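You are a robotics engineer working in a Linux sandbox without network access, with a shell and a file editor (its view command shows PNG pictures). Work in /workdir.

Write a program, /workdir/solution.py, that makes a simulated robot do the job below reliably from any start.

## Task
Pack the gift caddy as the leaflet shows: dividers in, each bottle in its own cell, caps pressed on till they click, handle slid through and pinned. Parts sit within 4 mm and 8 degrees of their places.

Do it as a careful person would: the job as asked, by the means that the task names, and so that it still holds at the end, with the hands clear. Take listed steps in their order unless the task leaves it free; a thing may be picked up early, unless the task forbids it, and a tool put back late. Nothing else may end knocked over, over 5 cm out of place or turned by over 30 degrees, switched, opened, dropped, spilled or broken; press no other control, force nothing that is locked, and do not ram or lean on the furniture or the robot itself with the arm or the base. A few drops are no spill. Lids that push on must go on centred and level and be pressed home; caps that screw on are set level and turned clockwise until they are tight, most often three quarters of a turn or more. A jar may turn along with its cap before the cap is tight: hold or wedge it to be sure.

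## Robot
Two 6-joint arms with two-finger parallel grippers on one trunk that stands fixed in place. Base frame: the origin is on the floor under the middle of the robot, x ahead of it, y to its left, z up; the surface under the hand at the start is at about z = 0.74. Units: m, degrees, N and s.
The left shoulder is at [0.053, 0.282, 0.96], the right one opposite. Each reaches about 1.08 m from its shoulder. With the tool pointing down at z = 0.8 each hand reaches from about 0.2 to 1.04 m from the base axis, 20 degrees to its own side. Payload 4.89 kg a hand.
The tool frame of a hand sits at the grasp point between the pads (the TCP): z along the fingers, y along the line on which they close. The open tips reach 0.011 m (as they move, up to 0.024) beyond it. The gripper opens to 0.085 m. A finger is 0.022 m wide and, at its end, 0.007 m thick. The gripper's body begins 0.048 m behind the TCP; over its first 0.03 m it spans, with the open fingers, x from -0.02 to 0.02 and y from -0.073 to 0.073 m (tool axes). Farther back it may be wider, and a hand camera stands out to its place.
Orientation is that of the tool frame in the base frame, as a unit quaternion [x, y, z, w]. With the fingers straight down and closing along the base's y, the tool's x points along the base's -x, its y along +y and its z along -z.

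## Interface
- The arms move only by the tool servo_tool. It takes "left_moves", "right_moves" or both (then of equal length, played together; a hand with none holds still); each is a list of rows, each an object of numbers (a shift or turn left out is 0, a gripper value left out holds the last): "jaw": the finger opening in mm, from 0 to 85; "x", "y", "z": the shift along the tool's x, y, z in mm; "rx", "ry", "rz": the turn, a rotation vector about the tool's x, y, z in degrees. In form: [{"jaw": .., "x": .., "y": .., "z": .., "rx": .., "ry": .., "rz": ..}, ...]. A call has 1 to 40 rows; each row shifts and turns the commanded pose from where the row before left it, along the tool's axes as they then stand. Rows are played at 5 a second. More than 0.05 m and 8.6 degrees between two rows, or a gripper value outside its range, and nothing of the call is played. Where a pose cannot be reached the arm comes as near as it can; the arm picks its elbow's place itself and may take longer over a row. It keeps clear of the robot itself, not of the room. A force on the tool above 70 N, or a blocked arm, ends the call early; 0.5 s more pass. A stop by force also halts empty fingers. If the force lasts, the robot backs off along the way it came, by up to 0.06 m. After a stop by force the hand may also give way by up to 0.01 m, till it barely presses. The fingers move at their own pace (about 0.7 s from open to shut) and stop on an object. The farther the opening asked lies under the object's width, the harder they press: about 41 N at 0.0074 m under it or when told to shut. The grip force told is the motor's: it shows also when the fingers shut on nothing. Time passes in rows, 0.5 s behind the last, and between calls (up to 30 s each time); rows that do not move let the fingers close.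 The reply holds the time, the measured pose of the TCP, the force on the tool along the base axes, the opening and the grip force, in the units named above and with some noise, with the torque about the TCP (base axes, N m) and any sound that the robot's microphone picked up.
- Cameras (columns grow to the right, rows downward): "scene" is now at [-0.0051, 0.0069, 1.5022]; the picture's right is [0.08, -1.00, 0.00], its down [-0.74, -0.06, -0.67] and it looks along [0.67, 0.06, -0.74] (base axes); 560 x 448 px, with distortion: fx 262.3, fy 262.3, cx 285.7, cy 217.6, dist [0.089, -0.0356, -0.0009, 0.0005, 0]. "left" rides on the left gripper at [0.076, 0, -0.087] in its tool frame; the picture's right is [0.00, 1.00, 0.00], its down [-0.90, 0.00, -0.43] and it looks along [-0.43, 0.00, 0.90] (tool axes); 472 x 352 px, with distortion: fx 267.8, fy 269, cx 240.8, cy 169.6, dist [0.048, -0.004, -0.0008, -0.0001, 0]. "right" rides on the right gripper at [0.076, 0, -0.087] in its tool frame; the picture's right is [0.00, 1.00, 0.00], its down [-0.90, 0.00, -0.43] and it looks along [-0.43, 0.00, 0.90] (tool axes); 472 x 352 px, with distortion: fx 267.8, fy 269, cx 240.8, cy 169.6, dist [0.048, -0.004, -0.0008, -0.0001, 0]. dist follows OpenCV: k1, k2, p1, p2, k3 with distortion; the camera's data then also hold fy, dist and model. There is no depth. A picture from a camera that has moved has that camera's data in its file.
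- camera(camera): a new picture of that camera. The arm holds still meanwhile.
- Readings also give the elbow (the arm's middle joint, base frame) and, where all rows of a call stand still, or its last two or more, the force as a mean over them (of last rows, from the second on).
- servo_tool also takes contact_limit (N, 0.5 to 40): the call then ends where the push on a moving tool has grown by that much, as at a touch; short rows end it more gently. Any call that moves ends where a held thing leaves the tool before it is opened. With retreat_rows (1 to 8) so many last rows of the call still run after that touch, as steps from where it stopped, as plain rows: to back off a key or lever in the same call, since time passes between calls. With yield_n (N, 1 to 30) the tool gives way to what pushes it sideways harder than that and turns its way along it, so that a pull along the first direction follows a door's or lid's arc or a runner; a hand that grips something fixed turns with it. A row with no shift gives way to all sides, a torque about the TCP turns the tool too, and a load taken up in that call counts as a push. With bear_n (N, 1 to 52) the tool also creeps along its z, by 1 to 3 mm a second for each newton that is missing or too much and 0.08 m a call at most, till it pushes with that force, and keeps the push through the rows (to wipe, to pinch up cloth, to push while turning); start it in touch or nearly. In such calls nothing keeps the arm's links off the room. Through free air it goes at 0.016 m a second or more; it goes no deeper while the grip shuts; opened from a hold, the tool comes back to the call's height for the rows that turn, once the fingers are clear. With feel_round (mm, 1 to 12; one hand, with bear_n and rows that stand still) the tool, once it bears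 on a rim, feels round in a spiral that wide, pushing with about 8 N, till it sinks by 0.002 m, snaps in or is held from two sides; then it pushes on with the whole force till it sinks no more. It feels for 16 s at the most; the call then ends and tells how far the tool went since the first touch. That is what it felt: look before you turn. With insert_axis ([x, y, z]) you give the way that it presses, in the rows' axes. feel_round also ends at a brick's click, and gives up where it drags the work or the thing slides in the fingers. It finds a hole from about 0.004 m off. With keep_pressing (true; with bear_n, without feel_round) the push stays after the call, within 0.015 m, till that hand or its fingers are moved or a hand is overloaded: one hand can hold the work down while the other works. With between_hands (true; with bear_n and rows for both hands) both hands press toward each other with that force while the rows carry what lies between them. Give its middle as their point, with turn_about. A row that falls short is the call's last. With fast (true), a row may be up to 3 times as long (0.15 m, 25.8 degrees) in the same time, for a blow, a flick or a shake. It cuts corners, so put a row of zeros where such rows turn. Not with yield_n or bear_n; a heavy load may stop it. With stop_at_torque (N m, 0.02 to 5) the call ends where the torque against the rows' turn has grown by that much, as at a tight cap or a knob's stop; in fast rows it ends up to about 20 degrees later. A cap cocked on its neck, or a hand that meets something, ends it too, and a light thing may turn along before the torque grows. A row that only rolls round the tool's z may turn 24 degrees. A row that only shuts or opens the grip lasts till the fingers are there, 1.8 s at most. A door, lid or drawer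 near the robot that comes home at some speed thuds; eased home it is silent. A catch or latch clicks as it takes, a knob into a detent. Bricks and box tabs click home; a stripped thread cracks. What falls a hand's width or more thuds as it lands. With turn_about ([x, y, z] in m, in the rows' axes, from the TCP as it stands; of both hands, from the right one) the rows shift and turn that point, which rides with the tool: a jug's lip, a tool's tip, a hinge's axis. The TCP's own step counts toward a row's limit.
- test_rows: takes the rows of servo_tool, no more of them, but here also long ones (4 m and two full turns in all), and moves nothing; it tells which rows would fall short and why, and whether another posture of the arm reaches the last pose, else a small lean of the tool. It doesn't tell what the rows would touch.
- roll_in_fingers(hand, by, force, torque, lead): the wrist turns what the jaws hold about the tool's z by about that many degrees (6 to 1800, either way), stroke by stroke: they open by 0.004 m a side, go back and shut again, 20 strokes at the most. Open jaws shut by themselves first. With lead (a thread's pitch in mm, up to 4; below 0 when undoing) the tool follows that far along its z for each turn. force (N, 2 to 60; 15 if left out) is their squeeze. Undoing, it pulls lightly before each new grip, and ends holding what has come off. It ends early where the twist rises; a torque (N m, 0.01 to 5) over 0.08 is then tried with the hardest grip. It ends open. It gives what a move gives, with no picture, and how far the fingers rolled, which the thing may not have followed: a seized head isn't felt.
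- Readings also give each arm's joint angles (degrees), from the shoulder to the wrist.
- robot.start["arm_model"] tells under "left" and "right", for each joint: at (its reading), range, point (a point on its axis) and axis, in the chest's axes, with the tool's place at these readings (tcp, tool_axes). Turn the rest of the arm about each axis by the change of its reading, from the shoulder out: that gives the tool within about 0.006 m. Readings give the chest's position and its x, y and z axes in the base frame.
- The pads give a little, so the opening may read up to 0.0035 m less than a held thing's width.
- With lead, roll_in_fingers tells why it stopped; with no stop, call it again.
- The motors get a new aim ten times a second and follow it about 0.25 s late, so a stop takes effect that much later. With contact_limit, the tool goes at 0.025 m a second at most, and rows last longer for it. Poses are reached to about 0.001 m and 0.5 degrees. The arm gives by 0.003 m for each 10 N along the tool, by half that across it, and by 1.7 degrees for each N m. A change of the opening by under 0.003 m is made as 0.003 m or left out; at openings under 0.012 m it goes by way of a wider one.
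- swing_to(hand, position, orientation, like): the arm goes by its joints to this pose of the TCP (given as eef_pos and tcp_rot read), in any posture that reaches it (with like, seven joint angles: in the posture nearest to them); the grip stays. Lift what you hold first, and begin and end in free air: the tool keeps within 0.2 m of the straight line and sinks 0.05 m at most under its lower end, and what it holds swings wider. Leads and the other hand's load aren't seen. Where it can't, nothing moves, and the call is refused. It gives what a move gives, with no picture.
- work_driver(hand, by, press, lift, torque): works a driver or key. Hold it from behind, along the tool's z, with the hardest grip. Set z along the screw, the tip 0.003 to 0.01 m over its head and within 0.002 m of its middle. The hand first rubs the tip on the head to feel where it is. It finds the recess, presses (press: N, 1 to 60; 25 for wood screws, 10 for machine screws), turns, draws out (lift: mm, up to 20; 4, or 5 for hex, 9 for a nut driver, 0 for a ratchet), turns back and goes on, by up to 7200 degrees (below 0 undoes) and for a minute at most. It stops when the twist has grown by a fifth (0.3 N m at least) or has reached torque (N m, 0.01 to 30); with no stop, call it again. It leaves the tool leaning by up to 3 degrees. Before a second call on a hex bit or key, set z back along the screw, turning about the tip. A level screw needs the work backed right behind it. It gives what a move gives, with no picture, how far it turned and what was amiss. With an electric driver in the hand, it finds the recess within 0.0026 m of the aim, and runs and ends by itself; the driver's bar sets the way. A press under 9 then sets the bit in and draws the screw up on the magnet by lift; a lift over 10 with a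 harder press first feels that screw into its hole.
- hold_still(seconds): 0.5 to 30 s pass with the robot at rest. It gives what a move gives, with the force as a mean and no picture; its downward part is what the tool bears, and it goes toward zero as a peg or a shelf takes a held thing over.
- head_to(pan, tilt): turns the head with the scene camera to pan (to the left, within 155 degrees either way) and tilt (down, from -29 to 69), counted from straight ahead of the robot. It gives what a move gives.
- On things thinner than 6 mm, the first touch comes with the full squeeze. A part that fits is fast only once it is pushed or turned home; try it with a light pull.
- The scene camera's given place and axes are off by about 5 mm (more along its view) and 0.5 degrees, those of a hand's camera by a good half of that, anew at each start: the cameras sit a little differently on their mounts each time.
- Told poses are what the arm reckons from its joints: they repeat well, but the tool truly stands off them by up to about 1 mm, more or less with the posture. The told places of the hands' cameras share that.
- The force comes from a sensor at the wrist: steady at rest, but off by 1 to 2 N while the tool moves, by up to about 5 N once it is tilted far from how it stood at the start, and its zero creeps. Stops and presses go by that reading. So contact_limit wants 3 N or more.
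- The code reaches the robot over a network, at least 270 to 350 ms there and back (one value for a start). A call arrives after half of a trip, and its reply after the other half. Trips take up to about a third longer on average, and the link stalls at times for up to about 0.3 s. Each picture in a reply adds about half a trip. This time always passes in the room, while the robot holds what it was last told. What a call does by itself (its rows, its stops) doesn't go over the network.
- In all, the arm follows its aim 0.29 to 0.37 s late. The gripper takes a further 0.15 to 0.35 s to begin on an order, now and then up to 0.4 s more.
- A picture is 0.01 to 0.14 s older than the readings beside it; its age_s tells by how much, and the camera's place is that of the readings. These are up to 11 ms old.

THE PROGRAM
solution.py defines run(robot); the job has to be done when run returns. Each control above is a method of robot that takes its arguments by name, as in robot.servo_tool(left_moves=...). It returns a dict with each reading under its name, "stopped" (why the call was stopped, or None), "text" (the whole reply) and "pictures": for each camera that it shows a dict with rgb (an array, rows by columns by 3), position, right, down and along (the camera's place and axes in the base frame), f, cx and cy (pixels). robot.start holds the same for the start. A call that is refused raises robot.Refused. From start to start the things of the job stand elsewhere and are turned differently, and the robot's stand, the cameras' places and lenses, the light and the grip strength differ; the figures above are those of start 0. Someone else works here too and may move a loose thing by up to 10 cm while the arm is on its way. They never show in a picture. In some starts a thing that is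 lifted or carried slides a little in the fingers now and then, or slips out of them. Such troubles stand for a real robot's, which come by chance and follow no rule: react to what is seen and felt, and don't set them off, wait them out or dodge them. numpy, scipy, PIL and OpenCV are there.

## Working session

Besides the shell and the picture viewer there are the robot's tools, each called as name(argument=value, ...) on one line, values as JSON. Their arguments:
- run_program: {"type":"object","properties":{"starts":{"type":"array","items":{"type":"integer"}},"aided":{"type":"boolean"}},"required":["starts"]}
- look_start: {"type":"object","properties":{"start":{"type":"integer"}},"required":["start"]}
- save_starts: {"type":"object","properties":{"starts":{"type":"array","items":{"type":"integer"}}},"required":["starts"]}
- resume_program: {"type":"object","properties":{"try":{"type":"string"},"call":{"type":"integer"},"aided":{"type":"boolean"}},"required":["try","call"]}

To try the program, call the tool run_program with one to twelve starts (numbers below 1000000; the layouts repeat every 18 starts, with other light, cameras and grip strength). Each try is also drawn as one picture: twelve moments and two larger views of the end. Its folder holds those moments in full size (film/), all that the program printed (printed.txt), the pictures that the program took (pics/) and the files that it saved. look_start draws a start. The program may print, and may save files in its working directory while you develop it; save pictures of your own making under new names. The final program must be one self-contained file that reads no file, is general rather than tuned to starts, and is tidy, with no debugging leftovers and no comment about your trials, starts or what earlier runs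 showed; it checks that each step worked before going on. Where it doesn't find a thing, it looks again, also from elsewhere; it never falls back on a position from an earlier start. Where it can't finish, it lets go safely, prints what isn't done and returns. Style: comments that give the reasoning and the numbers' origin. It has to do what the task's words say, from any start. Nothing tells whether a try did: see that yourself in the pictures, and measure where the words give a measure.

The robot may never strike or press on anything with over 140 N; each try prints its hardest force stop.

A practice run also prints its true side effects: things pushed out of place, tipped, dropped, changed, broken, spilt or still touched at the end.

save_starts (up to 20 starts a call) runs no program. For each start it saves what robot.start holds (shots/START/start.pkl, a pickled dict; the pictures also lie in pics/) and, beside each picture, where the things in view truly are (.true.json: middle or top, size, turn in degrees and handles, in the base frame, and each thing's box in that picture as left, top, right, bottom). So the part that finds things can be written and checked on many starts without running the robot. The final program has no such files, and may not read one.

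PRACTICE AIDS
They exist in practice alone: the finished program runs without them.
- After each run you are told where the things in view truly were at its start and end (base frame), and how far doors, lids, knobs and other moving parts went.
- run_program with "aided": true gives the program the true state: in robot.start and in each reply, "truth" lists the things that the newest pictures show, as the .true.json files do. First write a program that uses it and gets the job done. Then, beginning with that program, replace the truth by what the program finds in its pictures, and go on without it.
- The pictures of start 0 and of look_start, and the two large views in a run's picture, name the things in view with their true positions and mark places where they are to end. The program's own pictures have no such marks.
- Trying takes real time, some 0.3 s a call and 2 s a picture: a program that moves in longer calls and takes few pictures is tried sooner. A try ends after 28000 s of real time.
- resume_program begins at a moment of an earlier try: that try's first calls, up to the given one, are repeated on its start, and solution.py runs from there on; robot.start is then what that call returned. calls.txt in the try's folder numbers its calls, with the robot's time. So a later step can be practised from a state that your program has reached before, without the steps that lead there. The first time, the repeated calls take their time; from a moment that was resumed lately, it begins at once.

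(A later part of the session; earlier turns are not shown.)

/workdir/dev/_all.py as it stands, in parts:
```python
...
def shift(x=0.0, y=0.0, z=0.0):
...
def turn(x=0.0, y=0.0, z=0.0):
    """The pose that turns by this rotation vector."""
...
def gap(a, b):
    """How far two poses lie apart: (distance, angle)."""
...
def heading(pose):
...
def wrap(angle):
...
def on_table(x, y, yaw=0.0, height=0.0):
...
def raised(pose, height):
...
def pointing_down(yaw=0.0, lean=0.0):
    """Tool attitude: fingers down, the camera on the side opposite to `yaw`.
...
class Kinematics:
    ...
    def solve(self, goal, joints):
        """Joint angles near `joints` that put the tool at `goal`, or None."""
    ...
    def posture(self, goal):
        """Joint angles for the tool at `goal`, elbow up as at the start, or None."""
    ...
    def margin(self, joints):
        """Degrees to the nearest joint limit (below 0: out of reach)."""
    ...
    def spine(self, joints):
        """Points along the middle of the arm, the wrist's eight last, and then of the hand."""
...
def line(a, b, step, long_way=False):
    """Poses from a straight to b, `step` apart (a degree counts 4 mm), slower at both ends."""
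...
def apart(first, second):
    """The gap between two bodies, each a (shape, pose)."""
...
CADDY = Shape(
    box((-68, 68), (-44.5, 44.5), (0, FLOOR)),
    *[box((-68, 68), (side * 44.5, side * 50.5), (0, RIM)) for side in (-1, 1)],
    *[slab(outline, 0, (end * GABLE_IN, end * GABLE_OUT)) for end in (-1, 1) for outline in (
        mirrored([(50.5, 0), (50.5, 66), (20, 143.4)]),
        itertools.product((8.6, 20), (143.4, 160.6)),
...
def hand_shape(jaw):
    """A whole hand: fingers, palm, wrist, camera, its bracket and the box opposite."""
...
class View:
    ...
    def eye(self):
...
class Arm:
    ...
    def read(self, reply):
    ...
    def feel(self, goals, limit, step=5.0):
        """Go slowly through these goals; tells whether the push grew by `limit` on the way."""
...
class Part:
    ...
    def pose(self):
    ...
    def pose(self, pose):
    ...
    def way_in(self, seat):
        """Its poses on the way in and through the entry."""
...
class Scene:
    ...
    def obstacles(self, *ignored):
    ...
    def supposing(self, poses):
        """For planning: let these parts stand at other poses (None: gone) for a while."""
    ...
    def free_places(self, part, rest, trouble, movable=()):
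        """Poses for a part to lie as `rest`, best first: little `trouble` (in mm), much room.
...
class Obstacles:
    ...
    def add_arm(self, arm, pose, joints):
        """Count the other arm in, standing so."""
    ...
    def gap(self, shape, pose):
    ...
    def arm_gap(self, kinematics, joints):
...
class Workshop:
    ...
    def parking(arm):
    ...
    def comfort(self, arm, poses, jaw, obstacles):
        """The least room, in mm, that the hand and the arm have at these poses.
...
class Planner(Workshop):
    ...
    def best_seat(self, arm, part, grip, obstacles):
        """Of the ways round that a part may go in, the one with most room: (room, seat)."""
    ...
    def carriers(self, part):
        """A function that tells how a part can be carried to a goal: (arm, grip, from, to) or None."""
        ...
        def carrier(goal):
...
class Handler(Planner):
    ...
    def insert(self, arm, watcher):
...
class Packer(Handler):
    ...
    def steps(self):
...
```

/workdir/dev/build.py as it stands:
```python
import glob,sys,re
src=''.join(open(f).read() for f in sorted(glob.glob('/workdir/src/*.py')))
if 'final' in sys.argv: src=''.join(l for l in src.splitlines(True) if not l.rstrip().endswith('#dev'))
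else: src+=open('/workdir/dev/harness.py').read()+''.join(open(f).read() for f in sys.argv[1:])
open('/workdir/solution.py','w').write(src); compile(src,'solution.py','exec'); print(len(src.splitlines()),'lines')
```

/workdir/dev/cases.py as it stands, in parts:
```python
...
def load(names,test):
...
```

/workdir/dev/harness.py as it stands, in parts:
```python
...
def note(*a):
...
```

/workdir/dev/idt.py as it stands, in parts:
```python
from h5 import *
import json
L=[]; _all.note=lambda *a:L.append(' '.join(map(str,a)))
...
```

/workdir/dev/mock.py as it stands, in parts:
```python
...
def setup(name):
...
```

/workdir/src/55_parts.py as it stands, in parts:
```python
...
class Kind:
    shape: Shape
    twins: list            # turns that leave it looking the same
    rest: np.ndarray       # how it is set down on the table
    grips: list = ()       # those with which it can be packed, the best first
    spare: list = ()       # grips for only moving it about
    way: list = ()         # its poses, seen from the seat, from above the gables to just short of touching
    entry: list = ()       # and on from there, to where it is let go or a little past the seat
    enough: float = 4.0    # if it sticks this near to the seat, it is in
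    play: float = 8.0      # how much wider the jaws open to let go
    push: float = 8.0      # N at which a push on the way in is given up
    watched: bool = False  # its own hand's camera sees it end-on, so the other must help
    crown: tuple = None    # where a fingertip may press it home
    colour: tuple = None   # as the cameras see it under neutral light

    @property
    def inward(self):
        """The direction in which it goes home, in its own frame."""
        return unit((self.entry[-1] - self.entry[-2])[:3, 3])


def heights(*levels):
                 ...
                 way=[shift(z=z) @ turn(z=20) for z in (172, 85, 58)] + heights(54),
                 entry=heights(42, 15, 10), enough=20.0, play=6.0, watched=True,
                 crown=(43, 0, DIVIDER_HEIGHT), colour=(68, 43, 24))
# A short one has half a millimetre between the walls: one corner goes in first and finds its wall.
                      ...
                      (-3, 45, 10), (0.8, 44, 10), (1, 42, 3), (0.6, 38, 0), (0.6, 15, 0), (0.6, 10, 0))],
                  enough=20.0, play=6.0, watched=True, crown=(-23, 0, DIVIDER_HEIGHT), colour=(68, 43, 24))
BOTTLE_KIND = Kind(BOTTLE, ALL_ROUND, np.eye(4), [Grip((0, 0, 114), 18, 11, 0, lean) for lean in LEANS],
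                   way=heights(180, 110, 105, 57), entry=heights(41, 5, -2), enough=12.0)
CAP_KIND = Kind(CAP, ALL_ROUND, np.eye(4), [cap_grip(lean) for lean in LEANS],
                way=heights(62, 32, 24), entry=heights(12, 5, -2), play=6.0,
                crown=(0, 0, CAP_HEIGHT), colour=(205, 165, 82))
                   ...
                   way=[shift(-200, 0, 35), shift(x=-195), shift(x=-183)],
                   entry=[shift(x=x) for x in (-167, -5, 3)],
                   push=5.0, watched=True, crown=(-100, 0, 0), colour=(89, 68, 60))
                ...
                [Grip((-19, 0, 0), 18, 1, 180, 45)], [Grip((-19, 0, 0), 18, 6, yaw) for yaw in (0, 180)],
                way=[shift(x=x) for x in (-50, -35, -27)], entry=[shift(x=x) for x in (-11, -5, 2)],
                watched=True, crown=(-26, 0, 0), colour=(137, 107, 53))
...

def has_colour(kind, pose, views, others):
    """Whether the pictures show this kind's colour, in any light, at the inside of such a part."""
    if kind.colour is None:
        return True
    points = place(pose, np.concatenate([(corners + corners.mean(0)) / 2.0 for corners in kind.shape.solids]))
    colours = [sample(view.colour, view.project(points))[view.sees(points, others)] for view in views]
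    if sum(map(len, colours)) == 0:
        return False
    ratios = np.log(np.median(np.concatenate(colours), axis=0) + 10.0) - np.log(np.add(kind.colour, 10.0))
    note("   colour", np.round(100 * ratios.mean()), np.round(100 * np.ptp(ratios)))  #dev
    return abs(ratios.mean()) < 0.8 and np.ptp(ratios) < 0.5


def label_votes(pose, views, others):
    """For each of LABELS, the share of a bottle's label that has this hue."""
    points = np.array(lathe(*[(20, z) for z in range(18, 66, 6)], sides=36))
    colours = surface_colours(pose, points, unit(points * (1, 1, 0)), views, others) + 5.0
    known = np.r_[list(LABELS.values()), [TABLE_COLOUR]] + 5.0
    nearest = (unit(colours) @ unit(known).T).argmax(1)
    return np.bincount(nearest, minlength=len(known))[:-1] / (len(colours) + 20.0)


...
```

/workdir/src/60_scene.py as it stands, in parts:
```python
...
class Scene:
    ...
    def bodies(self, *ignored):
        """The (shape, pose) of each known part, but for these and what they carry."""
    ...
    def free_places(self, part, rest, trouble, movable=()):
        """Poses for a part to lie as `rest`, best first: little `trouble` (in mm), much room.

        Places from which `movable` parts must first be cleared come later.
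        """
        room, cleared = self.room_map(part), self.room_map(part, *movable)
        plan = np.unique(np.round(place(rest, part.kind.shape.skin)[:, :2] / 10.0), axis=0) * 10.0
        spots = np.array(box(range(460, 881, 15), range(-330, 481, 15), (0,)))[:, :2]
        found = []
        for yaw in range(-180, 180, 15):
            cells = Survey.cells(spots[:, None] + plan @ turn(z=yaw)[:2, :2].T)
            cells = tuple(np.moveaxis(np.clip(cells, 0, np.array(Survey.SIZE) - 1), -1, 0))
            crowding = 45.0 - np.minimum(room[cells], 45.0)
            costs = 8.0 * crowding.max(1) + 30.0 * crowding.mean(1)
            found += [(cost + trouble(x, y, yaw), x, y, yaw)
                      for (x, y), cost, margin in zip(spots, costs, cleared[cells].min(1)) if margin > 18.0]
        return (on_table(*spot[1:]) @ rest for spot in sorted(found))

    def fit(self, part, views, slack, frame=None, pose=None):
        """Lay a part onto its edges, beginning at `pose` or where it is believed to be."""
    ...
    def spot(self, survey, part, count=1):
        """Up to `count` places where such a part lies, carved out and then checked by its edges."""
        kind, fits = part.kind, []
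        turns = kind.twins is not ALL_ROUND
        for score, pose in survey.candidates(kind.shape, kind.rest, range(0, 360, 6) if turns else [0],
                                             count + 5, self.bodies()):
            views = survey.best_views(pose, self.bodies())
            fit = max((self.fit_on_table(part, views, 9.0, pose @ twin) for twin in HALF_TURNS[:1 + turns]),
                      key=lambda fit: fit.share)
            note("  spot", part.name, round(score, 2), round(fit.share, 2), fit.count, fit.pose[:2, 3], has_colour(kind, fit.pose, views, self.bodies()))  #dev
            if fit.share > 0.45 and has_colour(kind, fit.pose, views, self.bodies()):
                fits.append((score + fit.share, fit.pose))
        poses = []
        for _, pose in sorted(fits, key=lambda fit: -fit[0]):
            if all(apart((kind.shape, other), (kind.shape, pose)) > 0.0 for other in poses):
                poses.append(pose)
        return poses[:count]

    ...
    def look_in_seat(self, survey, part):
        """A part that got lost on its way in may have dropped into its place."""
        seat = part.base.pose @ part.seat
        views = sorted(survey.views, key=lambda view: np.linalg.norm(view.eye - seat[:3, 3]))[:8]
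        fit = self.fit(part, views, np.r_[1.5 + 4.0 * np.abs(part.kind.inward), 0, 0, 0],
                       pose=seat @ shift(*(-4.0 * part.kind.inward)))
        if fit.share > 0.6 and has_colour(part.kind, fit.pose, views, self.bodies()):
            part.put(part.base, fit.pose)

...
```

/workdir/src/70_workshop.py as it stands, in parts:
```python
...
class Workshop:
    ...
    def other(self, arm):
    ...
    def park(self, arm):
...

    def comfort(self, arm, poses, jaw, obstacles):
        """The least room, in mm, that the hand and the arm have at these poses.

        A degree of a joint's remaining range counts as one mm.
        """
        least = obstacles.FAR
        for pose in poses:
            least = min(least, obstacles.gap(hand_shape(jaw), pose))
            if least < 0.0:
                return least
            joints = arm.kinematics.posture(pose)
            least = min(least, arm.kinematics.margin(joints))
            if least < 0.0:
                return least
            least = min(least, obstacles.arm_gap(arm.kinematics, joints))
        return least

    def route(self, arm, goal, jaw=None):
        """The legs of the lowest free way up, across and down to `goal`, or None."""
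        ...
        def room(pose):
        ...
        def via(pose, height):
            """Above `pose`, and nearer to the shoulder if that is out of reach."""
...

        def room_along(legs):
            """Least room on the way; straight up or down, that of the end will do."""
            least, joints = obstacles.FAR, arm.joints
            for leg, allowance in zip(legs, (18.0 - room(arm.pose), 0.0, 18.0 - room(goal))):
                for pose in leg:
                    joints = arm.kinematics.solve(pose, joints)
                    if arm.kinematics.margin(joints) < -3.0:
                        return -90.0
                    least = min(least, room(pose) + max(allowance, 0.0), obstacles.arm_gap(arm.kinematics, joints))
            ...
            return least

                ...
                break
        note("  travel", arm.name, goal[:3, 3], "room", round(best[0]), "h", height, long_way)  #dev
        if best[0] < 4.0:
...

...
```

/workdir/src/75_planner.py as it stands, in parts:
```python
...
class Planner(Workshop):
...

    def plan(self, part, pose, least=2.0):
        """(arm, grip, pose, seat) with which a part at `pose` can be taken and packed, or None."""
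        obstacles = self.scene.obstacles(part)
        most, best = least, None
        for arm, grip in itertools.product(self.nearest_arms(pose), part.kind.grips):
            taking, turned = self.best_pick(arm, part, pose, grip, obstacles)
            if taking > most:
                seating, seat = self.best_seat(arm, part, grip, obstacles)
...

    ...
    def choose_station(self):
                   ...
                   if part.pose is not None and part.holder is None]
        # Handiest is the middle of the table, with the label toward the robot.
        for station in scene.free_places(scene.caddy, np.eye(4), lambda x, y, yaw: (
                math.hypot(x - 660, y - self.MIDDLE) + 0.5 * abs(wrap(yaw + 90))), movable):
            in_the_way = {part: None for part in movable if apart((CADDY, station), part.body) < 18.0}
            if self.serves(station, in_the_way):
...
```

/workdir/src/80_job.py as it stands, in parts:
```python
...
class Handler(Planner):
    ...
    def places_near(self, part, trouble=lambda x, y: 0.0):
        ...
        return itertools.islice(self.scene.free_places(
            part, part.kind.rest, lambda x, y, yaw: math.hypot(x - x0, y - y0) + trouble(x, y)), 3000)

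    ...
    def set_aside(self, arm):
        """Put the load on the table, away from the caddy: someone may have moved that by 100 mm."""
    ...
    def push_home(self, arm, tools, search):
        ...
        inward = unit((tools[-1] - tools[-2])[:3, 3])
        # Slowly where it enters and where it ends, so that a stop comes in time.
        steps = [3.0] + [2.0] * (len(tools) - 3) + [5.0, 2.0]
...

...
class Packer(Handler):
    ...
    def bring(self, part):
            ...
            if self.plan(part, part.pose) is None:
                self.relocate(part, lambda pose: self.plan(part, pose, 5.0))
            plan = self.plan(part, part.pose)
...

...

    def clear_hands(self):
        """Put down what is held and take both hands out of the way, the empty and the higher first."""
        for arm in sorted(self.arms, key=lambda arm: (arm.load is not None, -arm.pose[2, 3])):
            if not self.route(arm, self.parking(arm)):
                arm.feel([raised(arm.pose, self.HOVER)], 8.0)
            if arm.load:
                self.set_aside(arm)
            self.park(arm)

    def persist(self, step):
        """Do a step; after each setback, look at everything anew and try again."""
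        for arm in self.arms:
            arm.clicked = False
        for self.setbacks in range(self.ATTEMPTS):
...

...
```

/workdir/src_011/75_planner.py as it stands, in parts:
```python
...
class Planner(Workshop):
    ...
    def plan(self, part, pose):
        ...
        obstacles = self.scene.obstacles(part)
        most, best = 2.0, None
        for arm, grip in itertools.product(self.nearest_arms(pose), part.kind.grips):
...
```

```bash
cd /workdir/dev; sed -i 's/^import json/import json,_all/' idt.py; export OMP_NUM_THREADS=1 OPENBLAS_NUM_THREADS=1; (python3 idt.py 011_start{1,2,3,4,5,6} > /tmp/a1 2>&1 &  sleep 3; python3 idt.py 011_start{8,9,10,12,13,14} > /tmp/a2 2>&1; wait); cat /tmp/a1 /tmp/a2; cat /tmp/idt_* | grep "  spot" | awk '{k=$2; if($3=="bottle"){k="bottle";sc=$4;sh=$5}else{sc=$3;sh=$4}; print k,sc,sh,$NF}' | sort -k1,1 -k3,3n | awk '$3>0.4' | awk '{a[$1]=a[$1]" "$2"/"$3($4=="False"?"x":"")} END{for(k in a) print k, substr(a[k],1,420)}'
```

```text
011_start1 missing [] maxdiff [1.8] 36s
011_start2 missing [] maxdiff [0.6] 33s
011_start3 missing [] maxdiff [1.1] 37s
011_start4 missing [] maxdiff [0.7] 35s
011_start5 missing [] maxdiff [0.5] 36s
011_start6 missing [] maxdiff [0.4] 33s
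011_start8 missing [] maxdiff [0.6] 37s
011_start9 missing [] maxdiff [0.4] 35s
011_start10 missing [] maxdiff [0.6] 34s
011_start12 missing ['cap', 'cap'] maxdiff [999] 37s
011_start13 missing [] maxdiff [0.5] 37s
011_start14 missing [] maxdiff [0.6] 32s
cap  0.48/0.41x 0.49/0.41x 0.5/0.41x 0.51/0.41x 0.69/0.41 0.49/0.43x 0.5/0.43x 0.46/0.44x 0.47/0.44x 0.48/0.44x 0.48/0.44x 0.49/0.44x 0.46/0.45x 0.48/0.45x 0.71/0.45 0.49/0.46x 0.52/0.46x 0.73/0.46 0.44/0.47 0.47/0.47x 0.69/0.47 0.68/0.48 0.49/0.5x 0.5/0.5x 0.5/0.54x 0.89/0.81 0.97/0.84 0.99/0.84 0.98/0.85 0.98/0.85 0.93/0.86 0.97/0.86 0.98/0.86 0.98/0.86 0.98/0.87x 0.98/0.87 0.99/0.87 1.0/0.87 0.98/0.88 0.92/0.89 0.94/0
pin  0.77/0.42x 0.77/0.42 0.74/0.43x 0.77/0.43x 0.75/0.53 0.96/0.68 0.93/0.7 0.94/0.73 0.93/0.76 0.95/0.77 0.92/0.79 0.91/0.8 0.93/0.84 0.93/0.84 0.95/0.84 0.92/0.85 0.95/0.91
caddy  0.39/0.41 0.35/0.43 0.39/0.46 0.33/0.47 0.36/0.47 0.35/0.49 0.52/0.91
rack  0.61/0.42 0.48/0.43 0.54/0.43 0.45/0.44 0.5/0.44 0.61/0.44 0.49/0.46 0.56/0.47 0.6/0.47 0.49/0.48 0.55/0.48 0.55/0.48 0.55/0.48 0.49/0.5 0.5/0.5 0.6/0.5 0.63/0.5 0.58/0.51 0.58/0.51 0.61/0.51 0.44/0.52 0.53/0.52 0.57/0.52 0.45/0.53 0.5/0.53 0.61/0.53 0.47/0.54 0.47/0.55 0.56/0.55 0.57/0.55 0.44/0.56 0.45/0.56 0.47/0.56 0.5/0.56 0.5/0.56 0.51/0.56 0.6/0.56 0.45/0.58 0.51/0.58 0.59/0.58 0.51/0.59 0.52/0.59 0.53/0.61 0
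handle  0.42/0.41x 0.51/0.41 0.52/0.41 0.47/0.42x 0.43/0.43x 0.52/0.43x 0.45/0.44 0.48/0.44 0.42/0.45x 0.5/0.45x 0.52/0.45 0.43/0.48x 0.45/0.48 0.47/0.49 0.45/0.5x 0.49/0.5 0.52/0.5 0.44/0.51x 0.5/0.51 0.46/0.52 0.49/0.52x 0.46/0.53 0.49/0.53 0.5/0.53x 0.45/0.54x 0.49/0.54x 0.44/0.55x 0.46/0.55x 0.48/0.55x 0.46/0.56 0.47/0.56x 0.48/0.56 0.48/0.57 0.49/0.57 0.44/0.59 0.46/0.59x 0.5/0.59 0.48/0.6 0.48/0.6 0.45/0.62x 0.66/0.64
bottle  0.68/0.74 0.78/0.74 0.74/0.75 0.92/0.76 0.71/0.77 0.9/0.77 0.85/0.78 0.84/0.79 0.89/0.79 0.75/0.8 0.8/0.8 0.85/0.8 0.74/0.81 0.87/0.81 0.89/0.81 0.92/0.81 0.52/0.82 0.76/0.82 0.81/0.82 0.84/0.82 0.84/0.82 0.87/0.82 0.9/0.82 0.9/0.82 0.9/0.82 0.72/0.83 0.75/0.83 0.84/0.83 0.88/0.83 0.88/0.83 0.92/0.83 0.93/0.83 0.71/0.84 0.82/0.84 0.82/0.84 0.91/0.84 0.92/0.84 0.92/0.84 0.68/0.85 0.69/0.85 0.7/0.85 0.72/0.85 0.86/0.8
-2.0  20.0/spot
```

```bash
cd /workdir/dev; for k in caddy rack handle; do echo $k; for f in /tmp/idt_*; do grep "  spot $k" $f | awk '{print $3+$4, $3"/"$4}' | sort -rn | head -2 | awk '{printf "%s ",$2} END{printf "| "}'; done; echo; done; grep -B2 "spot cap 0.9" /tmp/idt_011_start12.txt | grep colour | uniq | head -14 | tr '\n' ' '; cat /tmp/idt_* | grep -B1 "spot cap \(0.9\|1.0\)" | grep colour | awk '{print $3}' | sort -n | tail -8 | tr '\n' ' '
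```

```text
caddy
0.52/0.91 0.39/0.38 | 0.62/0.86 0.3/0.32 | 0.69/0.97 0.33/0.47 | 0.66/0.93 0.38/0.37 | 0.68/0.94 0.32/0.38 | 0.47/0.89 0.35/0.38 | 0.7/0.85 0.39/0.41 | 0.61/0.88 0.36/0.47 | 0.67/0.94 0.37/0.4 | 0.61/0.92 0.38/0.36 | 0.66/0.91 0.45/0.4 | 0.56/0.9 0.34/0.39 | 
rack
0.81/0.88 0.45/0.58 | 0.96/0.9 0.61/0.53 | 0.9/0.95 0.53/0.61 | 0.91/0.87 0.45/0.56 | 0.84/0.86 0.67/0.62 | 0.83/0.84 0.61/0.42 | 0.85/0.91 0.56/0.47 | 0.84/0.87 0.51/0.64 | 0.82/0.95 0.6/0.56 | 0.94/0.99 0.58/0.51 | 0.81/0.86 0.59/0.58 | 0.82/0.92 0.46/0.66 | 
handle
0.64/0.95 0.45/0.62 | 0.84/0.9 0.65/0.7 | 0.92/0.87 0.46/0.59 | 0.92/0.94 0.47/0.56 | 0.96/0.96 0.49/0.57 | 0.94/0.93 0.49/0.54 | 0.94/0.91 0.46/0.55 | 0.95/0.88 0.48/0.6 | 0.97/0.96 0.48/0.56 | 0.9/0.9 0.66/0.64 | 0.86/0.89 0.48/0.55 | 0.96/0.88 0.49/0.53 | 
   colour 81.0 40.0    colour 5.0 37.0    colour 12.0 54.0    colour -3.0 20.0    colour 7.0 32.0    colour 9.0 48.0 32.0 35.0 35.0 36.0 36.0 37.0 48.0 54.0 
```

```bash
cd /workdir && python3 - <<'E'
import re
def sub(f,a,b):
    s=open(f).read(); assert s.count(a)==1,(f,a,s.count(a)); open(f,'w').write(s.replace(a,b))
def between(f,a,b,new):
    s=open(f).read(); i=s.index(a); j=s.index(b,i); open(f,'w').write(s[:i]+new+s[j:])
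f='src/55_parts.py'
between(f,'def has_colour','def label_votes','')
s=open(f).read(); s=re.sub(r", colour=\([\d, ]+\)","",s); s=s.replace("    colour: tuple = None   # as the cameras see it under neutral light\n",""); open(f,'w').write(s)
f='src/60_scene.py'
sub(f,", has_colour(kind, fit.pose, views, self.bodies()))  #dev",")  #dev")
sub(f,"            if fit.share > 0.45 and has_colour(kind, fit.pose, views, self.bodies()):\n","            # Clutter finds up to 0.6 of the edges and carves poorly; the part itself finds 0.7 and more.\n            if fit.share > 0.62 and score + fit.share > 1.25:\n")
sub(f,"if fit.share > 0.6 and has_colour(part.kind, fit.pose, views, self.bodies()):","if fit.share > 0.62:")
sub(f,"count + 5, self.bodies()","count + 3, self.bodies()")
E
export OMP_NUM_THREADS=1 OPENBLAS_NUM_THREADS=1; (timeout 560 python3 dev/mock.py 011_start{1,2,3,4,5,6} > /tmp/a1 2>&1 &  sleep 3; timeout 560 python3 dev/mock.py 011_start{8,9,10,14,13} > /tmp/a2 2>&1; wait); cat /tmp/a1 /tmp/a2 | cut -c1-330
```

```text
(no output)
```

```bash
cd /workdir; grep -c "has_colour" src/*.py; cat /tmp/a1 /tmp/a2 | cut -c1-330; pgrep -af mock; python3 dev/build.py
```

```text
src/10_geometry.py:0
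src/20_arm.py:0
src/25_shapes.py:0
src/30_camera.py:0
src/40_survey.py:0
src/50_hands.py:0
src/55_parts.py:0
src/60_scene.py:0
src/70_workshop.py:0
src/75_planner.py:0
src/80_job.py:0
1957 lines
```

```bash
cd /workdir && export OMP_NUM_THREADS=1 OPENBLAS_NUM_THREADS=1; (timeout 100 python3 -u dev/mock.py 011_start1 -v > /tmp/a1 2>&1 & sleep 2; timeout 100 python3 -u dev/mock.py 011_start6 -v > /tmp/a2 2>&1; wait); head -12 /tmp/a1 | cut -c1-150; echo; grep -v "grasp\|  off\|  end\|press" /tmp/a2 | head -24 | cut -c1-150
```

```text
(no output)
```

```bash
cd /workdir && cat > dev/d1.py <<'E'
import sys; sys.path.insert(0,'/workdir/dev')
from mock import *
P=setup('011_start6'); S=P.scene; arm=P.arms[0]
print(S.caddy.pose[:3,3],heading(S.caddy.pose))
for part in [S.pin,S.handle]+S.dividers[::-1]:
    gone=S.dividers if part in S.dividers else S.dividers+S.bottles+S.caps
    ob=S.obstacles(part,*gone); g=part.kind.grips[0]
    with S.supposing({S.handle:S.caddy.pose@S.handle.seat}):
        print(part.name,P.best_seat(arm,part,g,ob)[0])
        if part in S.dividers:
          for tw in part.kind.twins:
            print('   ',[round(ob.gap(hand_shape(10),p@g.pose),1) for p in part.way_in(part.seat@tw)],[round(P.comfort(arm,[p@g.pose],10,ob),1) for p in part.way_in(part.seat@tw)])
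E
timeout 100 python3 dev/d1.py | sed 's/np.float64//g'
```

```text
[667.9  62.9 740. ] -14.649278091768442
pin 4.778450399041798
handle 1.1421276952367556
short divider 4.159136941980012
    [(40.0), (15.4), (7.1), (7.4), (5.8), (8.5), (10.7), (5.6), (4.2)] [40.0, (15.4), (7.1), (7.4), (5.8), (8.5), (10.7), (5.6), (4.2)]
    [(40.0), (15.4), (7.1), (7.4), (5.8), (8.5), (10.7), (5.6), (4.2)] [40.0, (15.4), (7.1), (7.4), (5.8), (8.5), (10.7), (5.6), (4.2)]
short divider 4.159136941980012
    [(40.0), (15.4), (7.1), (7.4), (5.8), (8.5), (10.7), (5.6), (4.2)] [40.0, (15.4), (7.1), (7.4), (5.8), (8.5), (10.7), (5.6), (4.2)]
    [(40.0), (15.4), (7.1), (7.4), (5.8), (8.5), (10.7), (5.6), (4.2)] [40.0, (15.4), (7.1), (7.4), (5.8), (8.5), (10.7), (5.6), (4.2)]
long divider 7.38802977356022
    [(40.0), (9.7), (9.2), (14.8), (14.7), (12.3), (7.4)] [(19.8), (9.7), (9.2), (-0.2), (-0.2), (-0.2), (-0.2)]
    [(40.0), (9.7), (9.2), (14.8), (14.7), (12.3), (7.4)] [40.0, (9.7), (9.2), (14.8), (14.7), (12.3), (7.4)]
```

```bash
cd /workdir && python3 - <<'E'
def sub(f,a,b):
    s=open(f).read(); assert s.count(a)==1,(f,a,s.count(a)); open(f,'w').write(s.replace(a,b))
f='src/55_parts.py'
sub(f,"    entry: list = ()       # and on from there, to where it is let go or a little past the seat\n","    entry: list = ()       # and on from there, to where it is let go\n    beyond: float = 2.5    # how much farther the hand aims, to be sure of the end\n")
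sub(f,"entry=heights(42, 15, 10), enough=20.0, play=6.0, watched=True,\n                 crown","entry=heights(42, 15, 10), beyond=0.0, enough=20.0, play=6.0, watched=True,\n                 crown")
sub(f,"                  enough=20.0, play=6.0, watched=True, crown","                  beyond=0.0, enough=20.0, play=6.0, watched=True, crown")
sub(f,"heights(41, 5, -2)","heights(41, 5, 0)")
sub(f,"heights(12, 5, -2)","heights(12, 5, 0)")
sub(f,"(-167, -5, 3)","(-167, -5, 0)")
sub(f,"(-11, -5, 2)","(-11, -5, 0)")
f='src/80_job.py'
sub(f,'''        # Slowly where it enters and where it ends, so''','''        tools = tools[:-1] + [shift(*(part.kind.beyond * inward)) @ tools[-1]]
        # Slowly where it enters and where it ends, so''')
f='src/60_scene.py'
sub(f,'''        return (on_table(*spot[1:]) @ rest for spot in sorted(found))''','''        for number, spot in enumerate(sorted(found)):
            note("   place", number) if number % 100 == 99 else 0  #dev
            yield on_table(*spot[1:]) @ rest''')
E
export OMP_NUM_THREADS=1 OPENBLAS_NUM_THREADS=1; (timeout 200 python3 -u dev/mock.py 011_start13 -v > /tmp/a1 2>&1 & sleep 2; timeout 200 python3 -u dev/mock.py 011_start6 -v > /tmp/a2 2>&1; wait); grep -v "grasp\|  off\|  end\|press\|travel" /tmp/a1 | head -12 | cut -c1-150 | tr '\n' ';'; echo; grep -v "grasp\|  off\|  end\|press\|travel" /tmp/a2 | cut -c1-250 | tr '\n' ';'
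```

```text
   place 99;   place 199;   place 299;   place 399;   place 499;   place 599;   place 699;   place 799;   place 899;   place 999;   place 1099;   place 1199;
plan long divider 7.9 left;lookout 0.72;plan short divider 4.7 left;lookout 0.57;plan short divider 4.7 left;Traceback (most recent call last):;  File "/workdir/dev/mock.py", line 49, in <module>;    for n,step in list(enumerate(P.steps()))[1:]: t1=time.time(); step(); ts.append(time.time()-t1);                                                                  ~~~~^^;  File "/workdir/solution.py", line 1839, in pack;    arm, watcher = self.revisit(part) if part.holder is part.base else self.bring(part);                                                                       ~~~~~~~~~~^^^^^^;  File "/workdir/solution.py", line 1816, in bring;    ~~~~~~~~~~^^^^^^^^^^^^^^^^^;                                               ~~~~~~~~~~~~~^^^^^^^^^^^^^^^;    self.park(self.other(arm));    ~~~~~~~~~^^^^^^^^^^^^^^^^^;  File "/workdir/solution.py", line 1300, in park;    ~~~~~~~~~~~^^^^^^^^^^^^^^^^^^^^^^^^;    raise Failed(f"the {arm.name} arm has no free way");solution.Failed: the right arm has no free way;;During handling of the above exception, another exception occurred:;;Traceback (most recent call last):;  File "/workdir/dev/mock.py", line 50, in <module>;    except (Failed,AssertionError) as e: res=f'FAIL step {n}: {e!r}'[:120]+' | '+LOG[-1];                                                                                 ~~~^^^^;IndexError: list index out of range;
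```

```bash
cd /workdir && sed -i "s/+' | '+LOG\[-1\]/+' | '+(LOG or [''])[-1]/" dev/mock.py && grep "travel\|plan\|lookout" /tmp/a2 | cut -c1-120 | head -16; cat > dev/d1.py <<'E'
import sys; sys.path.insert(0,'/workdir/dev')
from mock import *
P=setup('011_start6'); S=P.scene
try:
    for step in P.steps()[1:]: step()
except Failed as e: print(e)
L,R=P.arms
print(L.pose[:3,3],L.joints,R.pose[:3,3],R.joints)
a=np.concatenate(L.kinematics.spine(L.joints)); 
for p in line(R.pose,raised(R.pose,100),50)+line(raised(R.pose,100),P.parking(R),60):
    j=R.kinematics.solve(p,R.joints); b=np.concatenate(R.kinematics.spine(j)); d=cdist(a,b); d[24:,24:]=999; i=np.unravel_index(d.argmin(),d.shape); print(p[:3,3].round(),round(d.min()),int(i[0]),int(i[1]),round(R.kinematics.margin(j)),np.hypot(*b[16:24,:2].T).min().round())
E
timeout 200 python3 dev/d1.py | sed 's/np.float64//g'
```

```text
plan long divider 7.9 left
  travel left [674.6 284.2 859.6] room 40 h 185 False
  travel left [628.4  59.3 973.6] room 18 h 230 False
lookout 0.72
  travel right [633.4 -70.9 931.8] room 40 h 185 False
plan short divider 4.7 left
  travel right [ 450. -490. 1080.] room 40 h 185 False
  travel left [646.8 360.8 857.7] room 17 h 185 False
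  travel left [638.9  42.9 984.4] room 28 h 185 True
lookout 0.57
  travel right [756.1 -29.5 934.9] room 22 h 185 False
plan short divider 4.7 left
  travel right [ 450. -490. 1080.] room 0 h 320 True
    self.travel(arm, self.parking(arm))
  File "/workdir/solution.py", line 1373, in travel
the right arm has no free way
[637.2  36.5 873.7] [ 35.3  45.8  70.6  98.2 129.7 -62.8] [756.1 -29.5 934.9] [  10.2   58.3   34.7   67.3   58.2 -132.3]
[756. -29. 960.] 201 23 27 23 793.0
[ 756.  -29. 1010.] 188 23 28 14 792.0
[ 756.  -29. 1035.] 183 15 28 5 793.0
[ 741.  -52. 1037.] 160 23 28 22 775.0
[ 710.  -99. 1042.] 116 23 28 40 743.0
[ 680. -145. 1046.] 87 23 28 52 713.0
[ 649. -191. 1051.] 88 23 28 56 684.0
[ 618. -237. 1055.] 119 23 28 60 658.0
[ 588. -283. 1060.] 163 23 28 64 635.0
[ 557. -329. 1064.] 213 23 28 67 615.0
[ 527. -375. 1069.] 265 23 28 64 597.0
[ 496. -421. 1073.] 318 23 28 58 584.0
[ 465. -467. 1078.] 372 23 28 53 574.0
[ 450. -490. 1080.] 398 23 28 51 571.0
```

```bash
cd /workdir && cat > dev/d2.py <<'E'
import sys; sys.path.insert(0,'/workdir/dev')
from mock import *
import collections
P=setup('011_start13'); S=P.scene
print([(p.name[:6],p.pose[:2,3].round().tolist()) for p in S.parts])
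movable=[p for p in S.bottles+S.caps+[S.pin]]
why=collections.Counter(); carrier=P.carriers(S.caddy)
for n,st in enumerate(itertools.islice(S.free_places(S.caddy,np.eye(4),lambda x,y,yaw:math.hypot(x-660,y-75)+.5*abs(wrap(yaw+90)),movable),150)):
    way={p:None for p in movable if apart((CADDY,st),p.body)<18}; r=[]
    with S.supposing({S.caddy:st,**way}):
        for part in [S.pin,S.handle]+S.dividers[::-1]:
            gone=S.dividers if part in S.dividers else S.dividers+S.bottles+S.caps
            ob=S.obstacles(part,*gone)
            with S.supposing({S.handle:st@S.handle.seat}): r.append(round(P.best_seat(P.arms[0],part,part.kind.grips[0],ob)[0]))
    with S.supposing(way): c=bool(carrier(st))
    if n%8==0: print(st[:2,3],round(heading(st)),r,len(way),c)
E
timeout 300 python3 dev/d2.py | sed 's/np.float64//g'
```

```text
[('caddy', [797.0, 221.0]), ('rack', [589.0, 468.0]), ('long d', [624.0, 467.0]), ('short ', [589.0, 468.0]), ('short ', [554.0, 468.0]), ('blue b', [720.0, -237.0]), ('green ', [635.0, 2.0]), ('white ', [642.0, 83.0]), ('purple', [584.0, -180.0]), ('red bo', [879.0, 66.0]), ('yellow', [802.0, 45.0]), ('cap', [825.0, -123.0]), ('cap', [620.0, -92.0]), ('cap', [711.0, 98.0]), ('cap', [893.0, -227.0]), ('cap', [793.0, -74.0]), ('cap', [731.0, 45.0]), ('handle', [768.0, 394.0]), ('pin', [591.0, 248.0])]
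[715. 240.] -90 [13, 4, 4, 4, 7] 0 True
[745. 240.] -105 [13, 4, 4, 4, 7] 0 True
[745. 240.] -120 [13, 4, 4, 4, 7] 0 True
[760. 210.] -15 [7, 4, 4, 4, 7] 0 True
[745. 225.] -15 [7, 4, 4, 4, 7] 0 True
[805. 210.] -120 [13, -90, 4, 4, 7] 0 True
[775. 210.] -15 [7, 4, 4, 4, 7] 0 True
[760. 225.] -15 [7, 4, 4, 4, 7] 0 True
[790. 210.] -75 [8, 4, 4, 4, 7] 0 True
[715. 240.] -75 [13, 4, 4, 4, 7] 0 True
[775. 195.] 150 [13, -90, 4, 4, 7] 0 True
[775. 210.] 165 [13, -90, 4, 4, 7] 0 True
[790. 195.] -15 [7, 4, 4, 4, 7] 0 True
[760. 225.] 15 [6, 4, 4, 4, 7] 0 True
[760. 210.] 135 [13, -90, 4, 4, 7] 0 True
[760. 240.] -180 [13, -2, 4, 4, 7] 0 True
[790. 240.] -30 [7, 4, 4, 4, 7] 0 True
[745. 240.] -75 [10, 4, 4, 4, 7] 0 True
[805. 210.] -105 [13, 4, 2, 4, 7] 0 True
```

```bash
cd /workdir && cat > dev/d2.py <<'E'
import sys; sys.path.insert(0,'/workdir/dev')
from mock import *
P=setup('011_start13'); k=P.arms[1].kinematics; print(k.points[0])
for z in (260,300):
  for y in (-100,100,250):
    print(z,y,[(x,round(np.hypot(x-k.points[0][0],y-k.points[0][1]))) for x in range(500,1000,10) if k.margin(k.posture(shift(x,y,740+z)@pointing_down()))>=10][-1])
E
timeout 300 python3 dev/d2.py | sed 's/np.float64//g'
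```

```text
[  59.8 -420.   960. ]
260 -100 (860, 862)
260 100 (750, 864)
260 250 (600, 861)
300 -100 (840, 843)
300 100 (730, 848)
300 250 (580, 848)
```

```bash
cd /workdir && python3 - <<'E'
def sub(f,a,b):
    s=open(f).read(); assert s.count(a)==1,(f,a,s.count(a)); open(f,'w').write(s.replace(a,b))
def between(f,a,b,new):
    s=open(f).read(); i=s.index(a); j=s.index(b,i); open(f,'w').write(s[:i]+new+s[j:])
f='src/75_planner.py'
between(f,"        # Handiest is the middle","            in_the_way = {",'''        shoulders = np.array([arm.kinematics.points[0, :2] for arm in self.arms])

        def trouble(x, y, yaw):
            """Handiest is the middle of the table, within 800 mm of both shoulders, the label toward them."""
            stretch = max(np.hypot(*(shoulders - (x, y)).T).max() - 800.0, 0.0)
            return math.hypot(x - 660, y - self.MIDDLE) + 0.5 * abs(wrap(yaw + 90)) + 30.0 * stretch

        for station in scene.free_places(scene.caddy, np.eye(4), trouble, movable):
''')
f='src/70_workshop.py'
between(f,"        def room_along(legs):","        note(\"  travel\"",'''        def room_along(legs, aside):
            """Least room on the way; straight up or down, that of the end will do."""
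            least, joints = obstacles.FAR, arm.joints
            for leg, allowance in zip(legs, (0.0 if aside else 18.0 - room(arm.pose), 0.0, 18.0 - room(goal))):
                for pose in leg:
                    joints = arm.kinematics.solve(pose, joints)
                    if arm.kinematics.margin(joints) < -3.0:
                        return -90.0
                    least = min(least, room(pose) + max(allowance, 0.0), obstacles.arm_gap(arm.kinematics, joints))
                    if least < 0.0:
                        return least
            return least

        # Someone may have moved a thing, so long ways pass over the caddy's height anyway.
        near = np.linalg.norm((goal - arm.pose)[:2, 3]) < 40.0
        best = (-90.0, None)
        # To get round the other arm, the way may first have to lead out to this one's own side.
        for aside, height, long_way in itertools.product((0, 200), (0, 185, 230, 320)[not near:], (False, True)):
            stops = [arm.pose, via(shift(y=arm.side * aside) @ arm.pose, height), via(goal, height), goal]
            ways = list(zip(stops, stops[1:], (False, long_way, False)))
            least = room_along([line(a, b, 20.0, turned) for a, b, turned in ways], aside)
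            best = max(best, (least, ways), key=lambda option: option[0])
            if least > 15.0:
                break
''')
sub(f,'''    def comfort(self''','''    def make_room(self, arm):
        """Park the other arm; if this one bars its way, this one has to go first."""
        try:
            self.park(self.other(arm))
        except Failed:
            self.park(arm)
            self.park(self.other(arm))

    def comfort(self''')
f='src/80_job.py'
s=open(f).read(); s=s.replace("self.park(self.other(arm))","self.make_room(arm)"); open(f,'w').write(s)
between(f,"    def clear_hands(self):","    def persist",'''    def clear_hands(self):
        """Put down what is held and take both hands out of the way."""
        for arm in self.arms:
            if not self.route(arm, self.parking(arm)):
                arm.feel([raised(arm.pose, self.HOVER)], 8.0)
        for arm in self.arms:
            if arm.load:
                self.make_room(arm)
                self.set_aside(arm)
        self.make_room(self.arms[0])
        self.park(self.arms[0])

''')
E
export OMP_NUM_THREADS=1 OPENBLAS_NUM_THREADS=1; (timeout 280 python3 -u dev/mock.py 011_start13 -v > /tmp/a1 2>&1 & sleep 2; timeout 280 python3 -u dev/mock.py 011_start6 -v > /tmp/a2 2>&1; wait); grep -v "grasp\|  off\|  end\|press\|travel\|down" /tmp/a1 | head -42 | cut -c1-250 | tr '\n' ';'; echo; grep -v "grasp\|  off\|  end\|press\|travel" /tmp/a2 | cut -c1-250 | tr '\n' ';'
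```

```text
   place 99;   place 199;   place 299;   place 399;   place 499;   place 599;   place 699;   place 799;   place 899;relocate white bottle [715. -30.] 0 left;   place 99;relocate pin [580. 270.] -150 left;relocate caddy [610. 150.] -135 left;plan long divider 7.9 left;lookout 0.73;plan short divider 4.7 left;lookout 0.44;plan short divider 4.7 left;lookout 0.43;plan blue bottle 8.9 right;plan green bottle 21.5 right;plan white bottle 8.9 right;plan purple bottle 8.9 right;plan red bottle 11.3 right;plan yellow bottle 8.9 right;plan cap 7.0 right;plan cap 7.3 right;plan cap 7.0 left;plan cap 5.5 right;plan cap 7.0 right;plan cap 5.8 right;plan handle 3.8 left;011_start13 FAIL step 17: Failed('the left arm has no free way') |  | caddy [797. 221.] -48 -> [610. 150.] -135 moved [] blind [] cpu 67 (15) sim 622;
plan long divider 7.9 left;lookout 0.72;plan short divider 4.7 left;lookout 0.57;plan short divider 4.7 left;lookout 0.25;plan blue bottle 8.9 right;plan green bottle 21.5 right;plan white bottle 8.9 right;plan purple bottle 8.9 right;plan red bottle 13.5 right;plan yellow bottle 8.9 right;plan cap 7.0 left;plan cap 7.3 left;plan cap 7.0 right;plan cap 5.5 right;plan cap 7.0 right;plan cap 5.8 right;plan handle 5.5 left;lookout 0.81;plan pin 2.0 None;plan pin 2.0 None;plan pin 7.0 left;relocate pin [820. 150.] -75 left;  down [-0. -0. -3.  0. -0. -0.] [0 0 0];plan pin 7.0 left;lookout 0.38;011_start6 ok | caddy [668.  63.] -15 -> [668.  63.] -15 moved [] blind [] cpu 61 (12) sim 639;
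```

```bash
cd /workdir && tail -7 /tmp/a1 | cut -c1-150; cat > dev/d1.py <<'E'
import sys; sys.path.insert(0,'/workdir/dev')
from mock import *
P=setup(sys.argv[1]); S=P.scene
tr=P.travel
def travel(arm,goal,jaw=None):
    P.last=(arm,goal); return tr(arm,goal,jaw)
P.travel=travel
try:
    for step in P.steps()[1:]: step()
except Failed as e: print(e)
arm,goal=P.last; o=P.other(arm); ob=S.obstacles(arm.load).add_arm(o,o.pose,o.joints)
print(arm.pose[:3,3],arm.joints,goal[:3,3],arm.kinematics.posture(goal))
for lw in (False,True):
  j=arm.joints; print()
  for p in line(arm.pose,raised(arm.pose,160),80)+line(raised(arm.pose,160),goal,120,lw):
    j=arm.kinematics.solve(p,j)
    if j is None: print('none'); break
    print(p[:3,3].round(),j.round(),round(arm.kinematics.margin(j)),round(ob.arm_gap(arm.kinematics,j)),round(ob.gap(hand_shape(arm.jaw),p)),arm.load and round(ob.gap(arm.load.kind.shape,p@arm.hold)))
E
timeout 200 python3 dev/d1.py 011_start13 | sed 's/np.float64//g'
```

```text
  press 4.0 [0 0 0] True
plan handle 3.8 left
  travel right [ 450. -490. 1080.] room 18 h 185 False
  travel left [853.6 358.8 828.9] room 17 h 185 False
  grasp [ 0.  0. -0. -0. -0.  0.] w 32.0 [0 0 0]
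  travel left [817.8 357.8 947.9] room -2 h 320 True
011_start13 FAIL step 17: Failed('the left arm has no free way') |  | caddy [797. 221.] -48 -> [610. 150.] -135 moved [] blind [] cpu 67 (15) sim 622
the left arm has no free way
[853.6 358.8 793.9] [ -4.6  54.9  59.4 109.8  92.2 153.4] [817.8 357.8 947.9] [  -6.5   41.1   61.3   98.5   86.9 -141.6]

[854. 359. 834.] [ -5.  53.  58. 106.  92. 153.] 22 40 16 40
[854. 359. 914.] [ -5.  49.  52.  97.  92. 153.] 22 40 15 40
[854. 359. 954.] [ -5.  48.  48.  92.  92. 153.] 22 40 16 40
[848. 359. 953.] [ -5.  47.  51.  93.  91. 164.] 11 40 21 40
[836. 358. 951.] [ -6.  44.  55.  95.  90. 186.] -11 40 26 40
[824. 358. 949.] [ -6.  42.  59.  97.  88. 208.] -33 40 40 28
[818. 358. 948.] [ -6.  41.  61.  98.  87. 218.] -43 40 40 23

[854. 359. 834.] [ -5.  53.  58. 106.  92. 153.] 22 40 16 40
[854. 359. 914.] [ -5.  49.  52.  97.  92. 153.] 22 40 15 40
[854. 359. 954.] [ -5.  48.  48.  92.  92. 153.] 22 40 16 40
[852. 359. 954.] [ -5.  48.  49.  92.  92. 139.] 36 40 22 40
[848. 359. 953.] [ -5.  47.  50.  93.  91. 109.] 42 40 40 40
[845. 359. 952.] [-5. 46. 52. 94. 91. 80.] 44 40 40 40
[841. 358. 952.] [-5. 45. 53. 94. 90. 50.] 45 40 40 40
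[837. 358. 951.] [-5. 45. 54. 95. 90. 21.] 46 40 40 40
[834. 358. 951.] [-6. 44. 56. 96. 89. -9.] 48 40 40 -2
[830. 358. 950.] [ -6.  43.  57.  96.  89. -38.] 49 40 40 23
[827. 358. 949.] [ -6.  43.  58.  97.  88. -68.] 50 40 40 40
[823. 358. 949.] [ -6.  42.  59.  98.  88. -97.] 51 40 40 40
[820. 358. 948.] [  -6.   41.   61.   98.   87. -127.] 48 40 40 36
[818. 358. 948.] [  -6.   41.   61.   99.   87. -142.] 33 40 40 23
```

```bash
cd /workdir && python3 - <<'E'
def sub(f,a,b):
    s=open(f).read(); assert s.count(a)==1,(f,a,s.count(a)); open(f,'w').write(s.replace(a,b))
f='src/70_workshop.py'
sub(f,"def room_along(legs, aside):","def room_along(legs):")
sub(f,"(0.0 if aside else 18.0 - room(arm.pose), 0.0, 18.0 - room(goal))","(18.0 - room(arm.pose), 0.0, 0.0, 18.0 - room(goal))")
sub(f,'''        # To get round the other arm, the way may first have to lead out to this one's own side.
        for aside, height, long_way in itertools.product((0, 200), (0, 185, 230, 320)[not near:], (False, True)):
            stops = [arm.pose, via(shift(y=arm.side * aside) @ arm.pose, height), via(goal, height), goal]
            ways = list(zip(stops, stops[1:], (False, long_way, False)))
            least = room_along([line(a, b, 20.0, turned) for a, b, turned in ways], aside)
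''','''        # Detours lead round the other arm, or back from the leaflet to where a long load can turn.
        detours = (shift(), shift(y=arm.side * 200.0), shift(x=-200.0))
        for detour, height, long_way in itertools.product(detours, (0, 185, 230, 320)[not near:], (False, True)):
            stops = [arm.pose, via(arm.pose, height), via(detour @ arm.pose, height), via(goal, height), goal]
            ways = list(zip(stops, stops[1:], (False, False, long_way, False)))
            least = room_along([line(a, b, 20.0, turned) for a, b, turned in ways])
''')
sub(f,'''"h", height, long_way)  #dev''','''"h", height, long_way, detour[:2, 3])  #dev''')
E
ls runs/006_start*/ runs/008_start*/ | head -30 | tr '\n' ' '; export OMP_NUM_THREADS=1 OPENBLAS_NUM_THREADS=1; (timeout 570 python3 -u dev/mock.py 011_start{1,2,3,4,5,8} > /tmp/a1 2>&1 &  sleep 3; timeout 570 python3 -u dev/mock.py 011_start{13,9,10,14} 008_start{0,7,11} > /tmp/a2 2>&1; wait); cat /tmp/a1 /tmp/a2 | cut -c1-330
```

```text
runs/006_start0/: calls.txt film film.png log.pkl pics printed.txt solution.py  runs/006_start1/: calls.txt film film.png log.pkl pics printed.txt solution.py  runs/006_start11/: calls.txt film film.png log.pkl pics printed.txt solution.py  runs/006_start3/: calls.txt film 011_start1 ok | caddy [879. -45.] 168 -> [580. 180.] -90 moved ['blue', 'caddy'] blind [] cpu 86 (15) sim 694
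011_start2 FAIL step 17: Failed('the handle cannot be brought to a better place') | plan handle 5.0 None | caddy [536.  79.] 1 -> [535. 105.] -15 moved ['caddy'] blind [] cpu 354 (17) sim 561
011_start13 ok | caddy [797. 221.] -48 -> [610. 150.] -135 moved ['white', 'pin', 'caddy'] blind [] cpu 87 (18) sim 695
011_start9 ok | caddy [808. 120.] 76 -> [715.  30.] -15 moved ['caddy'] blind ['short divider'] cpu 71 (19) sim 652
011_start10 FAIL step 17: Failed('the handle cannot be brought to a better place') | plan handle 5.0 None | caddy [763.  52.] -100 -> [685.  75.] -120 moved ['caddy'] blind [] cpu 382 (11) sim 558
```

```bash
cd /workdir && python3 - <<'E'
def sub(f,a,b):
    s=open(f).read(); assert s.count(a)==1,(f,a,s.count(a)); open(f,'w').write(s.replace(a,b))
f='src/75_planner.py'
sub(f,'''    def plan(self, part, pose, least=2.0):
        """(arm, grip, pose, seat) with which a part at `pose` can be taken and packed, or None."""''','''    def plan(self, part, pose, room=2.0):
        """(arm, grip, pose, seat) with which a part at `pose` can be taken, with `room`, and packed; or None."""''')
sub(f,"most, best = least, None","most, best = 2.0, None")
sub(f,"            if taking > most:","            if taking > max(most, room):")
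sub('src/80_job.py',"self.plan(part, pose, 5.0)","self.plan(part, pose, 6.0)")
sub('src/80_job.py',"+ trouble(x, y)), 3000)","+ trouble(x, y)), 1500)")
E
export OMP_NUM_THREADS=1 OPENBLAS_NUM_THREADS=1; (timeout 570 python3 -u dev/mock.py 011_start{2,3,4,5,8} > /tmp/a1 2>&1 &  sleep 3; timeout 570 python3 -u dev/mock.py 011_start{10,14} 008_start{0,7,11} > /tmp/a2 2>&1; wait); cat /tmp/a1 /tmp/a2 | cut -c1-330
```

```text
011_start2 FAIL step 17: Failed('the left arm has no free way') |   travel left [247.7 182.  947.3] room 4 h 320 True [-200.    0.] | caddy [536.  79.] 1 -> [535. 105.] -15 moved ['caddy', 'handle'] blind [] cpu 74 (18) sim 601
011_start3 ok | caddy [746. 222.] -101 -> [625. -45.] -30 moved ['green', 'red', 'caddy'] blind [] cpu 145 (92) sim 703
011_start4 ok | caddy [718.  99.] -32 -> [718.  99.] -32 moved ['pin'] blind [] cpu 67 (14) sim 651
011_start5 ok | caddy [551. 186.] -160 -> [580. 180.] -15 moved ['caddy'] blind [] cpu 64 (13) sim 661
011_start8 ok | caddy [606. 237.] -98 -> [625. 150.] -30 moved ['caddy', 'pin'] blind [] cpu 62 (12) sim 670
011_start10 ok | caddy [763.  52.] -100 -> [685.  75.] -120 moved ['caddy', 'handle'] blind [] cpu 72 (12) sim 662
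011_start14 ok | caddy [621. 186.] 176 -> [610. 150.] -120 moved ['caddy'] blind [] cpu 65 (11) sim 655
008_start0 ok | caddy [806. 105.] 179 -> [535. 195.] -90 moved ['caddy'] blind [] cpu 76 (17) sim 663
008_start7 ok | caddy [ 882. -168.] -11 -> [700. -60.] -15 moved ['caddy'] blind [] cpu 52 (14) sim 661
008_start11 ok | caddy [830. 193.] -90 -> [ 550. -210.] -90 moved ['caddy', 'pin'] blind [] cpu 63 (18) sim 692
```

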